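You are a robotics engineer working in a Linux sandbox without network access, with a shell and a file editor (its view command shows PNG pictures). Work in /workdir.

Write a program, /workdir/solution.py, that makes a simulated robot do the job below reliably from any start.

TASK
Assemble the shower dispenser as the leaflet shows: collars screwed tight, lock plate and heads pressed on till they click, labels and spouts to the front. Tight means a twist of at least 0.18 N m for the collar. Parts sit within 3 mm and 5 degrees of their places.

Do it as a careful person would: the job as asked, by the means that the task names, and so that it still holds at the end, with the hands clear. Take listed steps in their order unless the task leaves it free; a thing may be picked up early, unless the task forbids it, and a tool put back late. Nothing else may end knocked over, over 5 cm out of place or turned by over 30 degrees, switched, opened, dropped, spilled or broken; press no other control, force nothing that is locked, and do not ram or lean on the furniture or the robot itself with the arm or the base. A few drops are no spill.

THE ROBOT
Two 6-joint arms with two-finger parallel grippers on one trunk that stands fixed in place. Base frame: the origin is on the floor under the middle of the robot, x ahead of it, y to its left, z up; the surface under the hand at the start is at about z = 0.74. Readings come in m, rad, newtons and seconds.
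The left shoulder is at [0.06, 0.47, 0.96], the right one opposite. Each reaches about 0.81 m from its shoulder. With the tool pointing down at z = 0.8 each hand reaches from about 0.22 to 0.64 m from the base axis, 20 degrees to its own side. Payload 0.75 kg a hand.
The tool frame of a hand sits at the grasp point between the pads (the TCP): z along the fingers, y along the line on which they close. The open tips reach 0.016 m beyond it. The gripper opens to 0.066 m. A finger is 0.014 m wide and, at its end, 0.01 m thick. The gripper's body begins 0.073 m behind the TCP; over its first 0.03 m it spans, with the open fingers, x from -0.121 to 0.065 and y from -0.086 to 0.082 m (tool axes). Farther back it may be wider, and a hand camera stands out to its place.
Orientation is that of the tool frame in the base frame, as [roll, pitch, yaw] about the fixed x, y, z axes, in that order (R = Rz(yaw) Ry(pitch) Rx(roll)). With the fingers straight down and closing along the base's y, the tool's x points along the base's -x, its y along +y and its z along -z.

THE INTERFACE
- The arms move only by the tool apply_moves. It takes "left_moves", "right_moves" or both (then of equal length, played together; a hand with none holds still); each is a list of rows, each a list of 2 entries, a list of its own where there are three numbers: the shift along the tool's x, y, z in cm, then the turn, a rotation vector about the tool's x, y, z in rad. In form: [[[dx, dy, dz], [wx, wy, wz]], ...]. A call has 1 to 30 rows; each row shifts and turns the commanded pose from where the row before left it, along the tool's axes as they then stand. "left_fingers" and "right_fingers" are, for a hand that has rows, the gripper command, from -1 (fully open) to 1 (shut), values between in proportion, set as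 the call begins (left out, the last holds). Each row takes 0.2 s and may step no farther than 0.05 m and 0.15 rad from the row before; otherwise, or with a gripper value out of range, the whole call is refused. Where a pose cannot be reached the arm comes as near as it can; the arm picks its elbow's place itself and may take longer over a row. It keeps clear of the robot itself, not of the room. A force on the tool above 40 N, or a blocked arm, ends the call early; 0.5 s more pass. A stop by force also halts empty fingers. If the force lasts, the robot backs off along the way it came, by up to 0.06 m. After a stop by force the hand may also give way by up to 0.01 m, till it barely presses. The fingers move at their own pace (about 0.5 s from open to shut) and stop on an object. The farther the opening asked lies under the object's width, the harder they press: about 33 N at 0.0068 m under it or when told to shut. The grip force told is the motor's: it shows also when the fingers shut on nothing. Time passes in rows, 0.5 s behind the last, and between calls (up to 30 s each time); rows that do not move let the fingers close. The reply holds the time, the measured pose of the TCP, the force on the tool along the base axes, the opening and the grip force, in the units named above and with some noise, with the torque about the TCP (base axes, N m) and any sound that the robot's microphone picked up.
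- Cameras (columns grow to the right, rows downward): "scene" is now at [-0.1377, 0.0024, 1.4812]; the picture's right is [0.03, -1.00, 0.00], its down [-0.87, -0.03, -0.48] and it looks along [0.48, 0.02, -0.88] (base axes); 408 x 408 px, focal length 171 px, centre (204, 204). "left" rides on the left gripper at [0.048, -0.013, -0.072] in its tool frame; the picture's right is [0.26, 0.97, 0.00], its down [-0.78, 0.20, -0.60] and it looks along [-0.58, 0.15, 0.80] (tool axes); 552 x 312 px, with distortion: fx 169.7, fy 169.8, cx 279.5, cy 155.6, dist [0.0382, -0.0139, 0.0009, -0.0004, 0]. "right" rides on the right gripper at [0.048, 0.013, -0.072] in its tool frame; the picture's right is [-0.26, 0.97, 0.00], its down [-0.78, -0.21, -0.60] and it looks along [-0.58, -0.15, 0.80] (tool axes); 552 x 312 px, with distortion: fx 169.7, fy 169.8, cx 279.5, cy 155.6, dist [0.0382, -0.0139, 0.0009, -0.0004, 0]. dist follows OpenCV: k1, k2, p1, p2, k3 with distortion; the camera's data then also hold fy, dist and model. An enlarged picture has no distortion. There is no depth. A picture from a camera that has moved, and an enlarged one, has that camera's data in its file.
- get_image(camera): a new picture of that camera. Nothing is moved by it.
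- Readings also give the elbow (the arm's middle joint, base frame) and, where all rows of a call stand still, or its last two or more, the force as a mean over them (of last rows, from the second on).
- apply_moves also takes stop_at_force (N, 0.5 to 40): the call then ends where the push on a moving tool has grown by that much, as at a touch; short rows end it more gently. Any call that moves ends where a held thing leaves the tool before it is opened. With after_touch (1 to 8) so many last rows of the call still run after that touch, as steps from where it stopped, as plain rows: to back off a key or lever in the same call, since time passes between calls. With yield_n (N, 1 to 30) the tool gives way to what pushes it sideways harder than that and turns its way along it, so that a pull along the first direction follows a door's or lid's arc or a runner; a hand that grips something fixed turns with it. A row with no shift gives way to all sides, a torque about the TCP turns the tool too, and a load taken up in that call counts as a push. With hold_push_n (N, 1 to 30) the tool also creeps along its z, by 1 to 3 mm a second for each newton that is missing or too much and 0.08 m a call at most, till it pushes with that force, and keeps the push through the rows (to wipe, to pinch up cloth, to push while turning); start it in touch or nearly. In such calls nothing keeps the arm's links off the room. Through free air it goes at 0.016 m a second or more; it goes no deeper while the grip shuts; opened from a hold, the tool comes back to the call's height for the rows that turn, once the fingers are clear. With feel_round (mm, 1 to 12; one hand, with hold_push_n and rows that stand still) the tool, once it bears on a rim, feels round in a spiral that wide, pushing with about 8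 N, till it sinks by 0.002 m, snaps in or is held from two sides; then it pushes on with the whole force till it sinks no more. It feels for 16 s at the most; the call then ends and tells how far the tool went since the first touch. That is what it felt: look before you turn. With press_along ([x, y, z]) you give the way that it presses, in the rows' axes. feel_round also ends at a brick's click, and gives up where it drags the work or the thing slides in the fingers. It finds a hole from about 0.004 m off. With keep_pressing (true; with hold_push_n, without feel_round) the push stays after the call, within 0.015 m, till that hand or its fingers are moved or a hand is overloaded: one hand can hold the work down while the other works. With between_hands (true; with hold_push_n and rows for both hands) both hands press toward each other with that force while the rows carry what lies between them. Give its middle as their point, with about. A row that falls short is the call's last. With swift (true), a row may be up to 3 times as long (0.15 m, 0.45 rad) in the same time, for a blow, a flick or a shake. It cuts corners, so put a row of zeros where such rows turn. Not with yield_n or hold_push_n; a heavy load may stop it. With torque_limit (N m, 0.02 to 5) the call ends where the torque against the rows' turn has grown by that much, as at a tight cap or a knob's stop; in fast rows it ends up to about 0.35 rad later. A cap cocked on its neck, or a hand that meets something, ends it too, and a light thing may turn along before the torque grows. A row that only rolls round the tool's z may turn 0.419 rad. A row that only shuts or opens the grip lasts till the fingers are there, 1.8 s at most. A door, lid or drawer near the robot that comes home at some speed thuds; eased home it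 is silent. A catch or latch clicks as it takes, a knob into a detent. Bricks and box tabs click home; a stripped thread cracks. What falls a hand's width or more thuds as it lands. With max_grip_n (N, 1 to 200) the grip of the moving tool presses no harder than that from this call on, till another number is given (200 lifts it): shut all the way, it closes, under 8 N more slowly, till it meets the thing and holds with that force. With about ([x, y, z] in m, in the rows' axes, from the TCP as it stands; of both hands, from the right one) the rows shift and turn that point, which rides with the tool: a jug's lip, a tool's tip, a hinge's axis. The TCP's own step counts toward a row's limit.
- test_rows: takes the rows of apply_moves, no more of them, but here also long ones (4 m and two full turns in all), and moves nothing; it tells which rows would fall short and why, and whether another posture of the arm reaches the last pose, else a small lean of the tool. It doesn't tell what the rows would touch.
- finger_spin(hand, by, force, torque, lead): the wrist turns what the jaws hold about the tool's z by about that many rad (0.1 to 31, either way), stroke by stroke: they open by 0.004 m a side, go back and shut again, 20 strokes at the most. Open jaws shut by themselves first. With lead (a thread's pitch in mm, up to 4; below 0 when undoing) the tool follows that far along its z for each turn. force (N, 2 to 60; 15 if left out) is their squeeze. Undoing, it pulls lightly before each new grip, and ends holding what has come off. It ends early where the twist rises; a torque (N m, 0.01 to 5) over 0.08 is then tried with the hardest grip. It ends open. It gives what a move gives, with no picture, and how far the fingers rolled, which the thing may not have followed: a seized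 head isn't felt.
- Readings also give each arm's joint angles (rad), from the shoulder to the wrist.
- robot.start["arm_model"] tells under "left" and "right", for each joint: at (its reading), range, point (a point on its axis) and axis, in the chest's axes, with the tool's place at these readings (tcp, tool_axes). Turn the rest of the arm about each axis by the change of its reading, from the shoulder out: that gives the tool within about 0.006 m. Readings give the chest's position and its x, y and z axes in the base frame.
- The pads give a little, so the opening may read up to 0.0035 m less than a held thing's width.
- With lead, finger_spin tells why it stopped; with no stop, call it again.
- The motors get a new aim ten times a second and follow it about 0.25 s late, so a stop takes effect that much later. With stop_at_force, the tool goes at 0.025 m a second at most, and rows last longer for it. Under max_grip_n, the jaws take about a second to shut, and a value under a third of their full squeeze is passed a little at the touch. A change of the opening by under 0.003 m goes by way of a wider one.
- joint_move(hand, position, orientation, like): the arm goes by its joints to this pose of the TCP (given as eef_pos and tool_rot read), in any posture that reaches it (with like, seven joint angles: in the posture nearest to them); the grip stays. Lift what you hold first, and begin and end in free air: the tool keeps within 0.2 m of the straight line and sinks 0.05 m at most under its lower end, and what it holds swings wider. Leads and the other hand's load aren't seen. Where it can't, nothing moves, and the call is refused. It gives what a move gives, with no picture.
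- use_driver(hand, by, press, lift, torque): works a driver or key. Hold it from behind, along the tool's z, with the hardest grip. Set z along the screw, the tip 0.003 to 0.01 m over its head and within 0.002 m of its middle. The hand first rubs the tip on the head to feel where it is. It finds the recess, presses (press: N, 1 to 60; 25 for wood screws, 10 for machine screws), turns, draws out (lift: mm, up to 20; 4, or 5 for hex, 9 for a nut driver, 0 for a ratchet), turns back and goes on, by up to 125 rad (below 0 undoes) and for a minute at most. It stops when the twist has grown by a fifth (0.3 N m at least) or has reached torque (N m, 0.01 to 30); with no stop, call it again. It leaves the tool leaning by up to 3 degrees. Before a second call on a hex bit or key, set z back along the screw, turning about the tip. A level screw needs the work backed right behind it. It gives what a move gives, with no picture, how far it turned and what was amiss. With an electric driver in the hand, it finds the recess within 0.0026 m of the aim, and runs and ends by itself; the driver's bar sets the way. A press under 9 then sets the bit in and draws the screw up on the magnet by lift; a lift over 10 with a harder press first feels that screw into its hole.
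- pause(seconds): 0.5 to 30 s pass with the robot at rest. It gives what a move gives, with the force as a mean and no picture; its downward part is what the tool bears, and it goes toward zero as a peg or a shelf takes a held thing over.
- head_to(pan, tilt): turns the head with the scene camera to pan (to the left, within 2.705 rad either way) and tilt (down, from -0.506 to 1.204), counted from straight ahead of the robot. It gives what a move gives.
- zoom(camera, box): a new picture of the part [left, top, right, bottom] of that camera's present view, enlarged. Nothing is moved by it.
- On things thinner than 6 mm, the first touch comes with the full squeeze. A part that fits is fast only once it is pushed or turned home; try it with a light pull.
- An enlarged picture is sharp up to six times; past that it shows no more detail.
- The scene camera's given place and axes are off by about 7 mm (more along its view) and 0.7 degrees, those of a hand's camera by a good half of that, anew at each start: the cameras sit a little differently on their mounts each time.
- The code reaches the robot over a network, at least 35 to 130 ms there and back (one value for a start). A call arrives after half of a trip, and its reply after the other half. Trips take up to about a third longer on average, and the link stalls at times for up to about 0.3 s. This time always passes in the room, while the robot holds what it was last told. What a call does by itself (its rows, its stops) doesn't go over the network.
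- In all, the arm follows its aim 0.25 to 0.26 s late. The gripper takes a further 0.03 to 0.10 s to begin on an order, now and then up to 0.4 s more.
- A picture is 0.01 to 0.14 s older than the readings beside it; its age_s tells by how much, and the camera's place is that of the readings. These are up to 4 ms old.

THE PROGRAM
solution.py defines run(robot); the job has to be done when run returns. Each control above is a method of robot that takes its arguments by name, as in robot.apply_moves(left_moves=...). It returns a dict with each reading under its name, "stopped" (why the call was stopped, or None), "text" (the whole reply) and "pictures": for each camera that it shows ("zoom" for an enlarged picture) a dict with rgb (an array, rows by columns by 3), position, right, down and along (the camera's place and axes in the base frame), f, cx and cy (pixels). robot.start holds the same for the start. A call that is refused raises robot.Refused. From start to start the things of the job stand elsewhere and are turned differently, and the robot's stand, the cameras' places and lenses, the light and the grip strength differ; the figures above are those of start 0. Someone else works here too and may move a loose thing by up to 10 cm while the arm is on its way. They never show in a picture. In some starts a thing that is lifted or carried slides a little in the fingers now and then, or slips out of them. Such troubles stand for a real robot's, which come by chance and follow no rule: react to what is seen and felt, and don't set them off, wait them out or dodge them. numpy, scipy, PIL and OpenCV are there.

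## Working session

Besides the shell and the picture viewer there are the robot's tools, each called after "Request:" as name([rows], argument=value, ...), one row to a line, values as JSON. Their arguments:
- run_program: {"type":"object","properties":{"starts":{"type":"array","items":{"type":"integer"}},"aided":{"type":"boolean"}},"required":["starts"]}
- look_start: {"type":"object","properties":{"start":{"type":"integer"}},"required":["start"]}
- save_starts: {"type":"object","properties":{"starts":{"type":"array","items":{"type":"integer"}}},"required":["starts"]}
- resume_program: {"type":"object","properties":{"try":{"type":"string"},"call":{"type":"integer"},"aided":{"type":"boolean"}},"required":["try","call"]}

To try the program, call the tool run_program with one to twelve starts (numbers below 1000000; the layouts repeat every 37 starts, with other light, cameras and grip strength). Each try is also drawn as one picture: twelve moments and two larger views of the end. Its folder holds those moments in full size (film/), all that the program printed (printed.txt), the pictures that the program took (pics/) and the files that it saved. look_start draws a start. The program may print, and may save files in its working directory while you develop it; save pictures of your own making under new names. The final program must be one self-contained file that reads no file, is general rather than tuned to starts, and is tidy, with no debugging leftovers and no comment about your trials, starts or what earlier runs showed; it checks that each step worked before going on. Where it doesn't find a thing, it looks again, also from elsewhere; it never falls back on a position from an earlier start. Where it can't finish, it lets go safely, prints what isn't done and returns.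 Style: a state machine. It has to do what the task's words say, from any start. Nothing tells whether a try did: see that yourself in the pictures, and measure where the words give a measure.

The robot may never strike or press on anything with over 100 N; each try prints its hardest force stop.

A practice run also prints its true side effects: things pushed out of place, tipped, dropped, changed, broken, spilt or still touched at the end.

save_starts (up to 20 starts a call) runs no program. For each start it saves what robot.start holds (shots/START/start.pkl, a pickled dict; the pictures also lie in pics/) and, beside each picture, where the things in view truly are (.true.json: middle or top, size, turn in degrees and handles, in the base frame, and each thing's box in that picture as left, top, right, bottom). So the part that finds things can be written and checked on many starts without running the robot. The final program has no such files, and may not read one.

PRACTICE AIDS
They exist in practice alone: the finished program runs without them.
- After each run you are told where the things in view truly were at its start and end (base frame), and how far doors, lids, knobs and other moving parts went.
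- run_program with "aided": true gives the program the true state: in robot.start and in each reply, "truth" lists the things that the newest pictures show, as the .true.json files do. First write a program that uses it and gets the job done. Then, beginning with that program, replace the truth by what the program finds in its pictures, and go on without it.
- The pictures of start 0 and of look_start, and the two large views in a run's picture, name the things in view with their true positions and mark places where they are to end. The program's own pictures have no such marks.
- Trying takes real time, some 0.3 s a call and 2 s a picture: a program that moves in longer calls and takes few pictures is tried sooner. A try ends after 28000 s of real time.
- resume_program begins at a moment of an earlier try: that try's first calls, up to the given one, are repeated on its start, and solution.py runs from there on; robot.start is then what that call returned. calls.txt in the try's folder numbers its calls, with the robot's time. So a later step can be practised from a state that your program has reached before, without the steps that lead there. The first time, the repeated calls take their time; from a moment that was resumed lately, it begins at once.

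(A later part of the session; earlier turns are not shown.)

View /workdir/v/a.png

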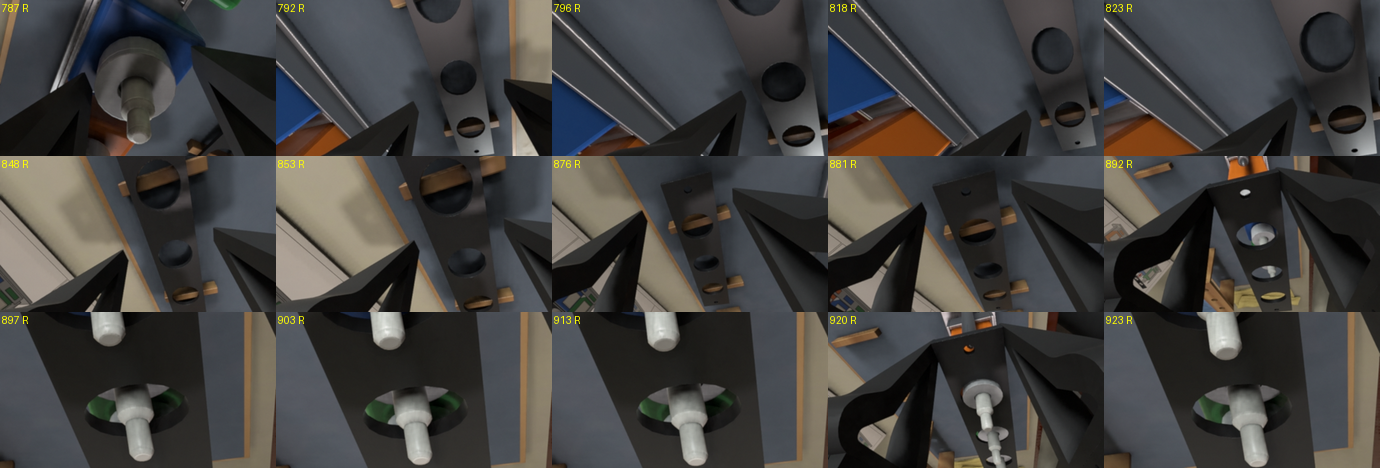

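View /workdir/v/b.png

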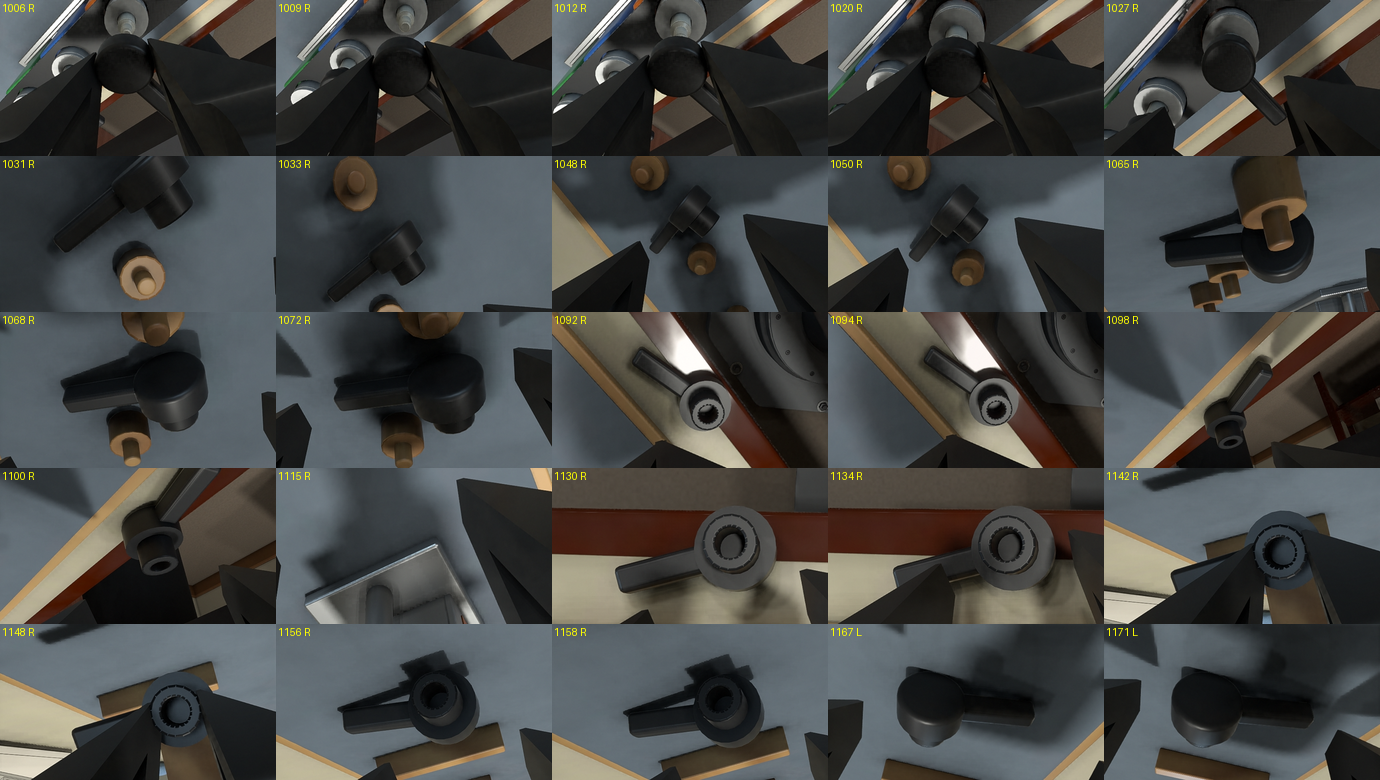

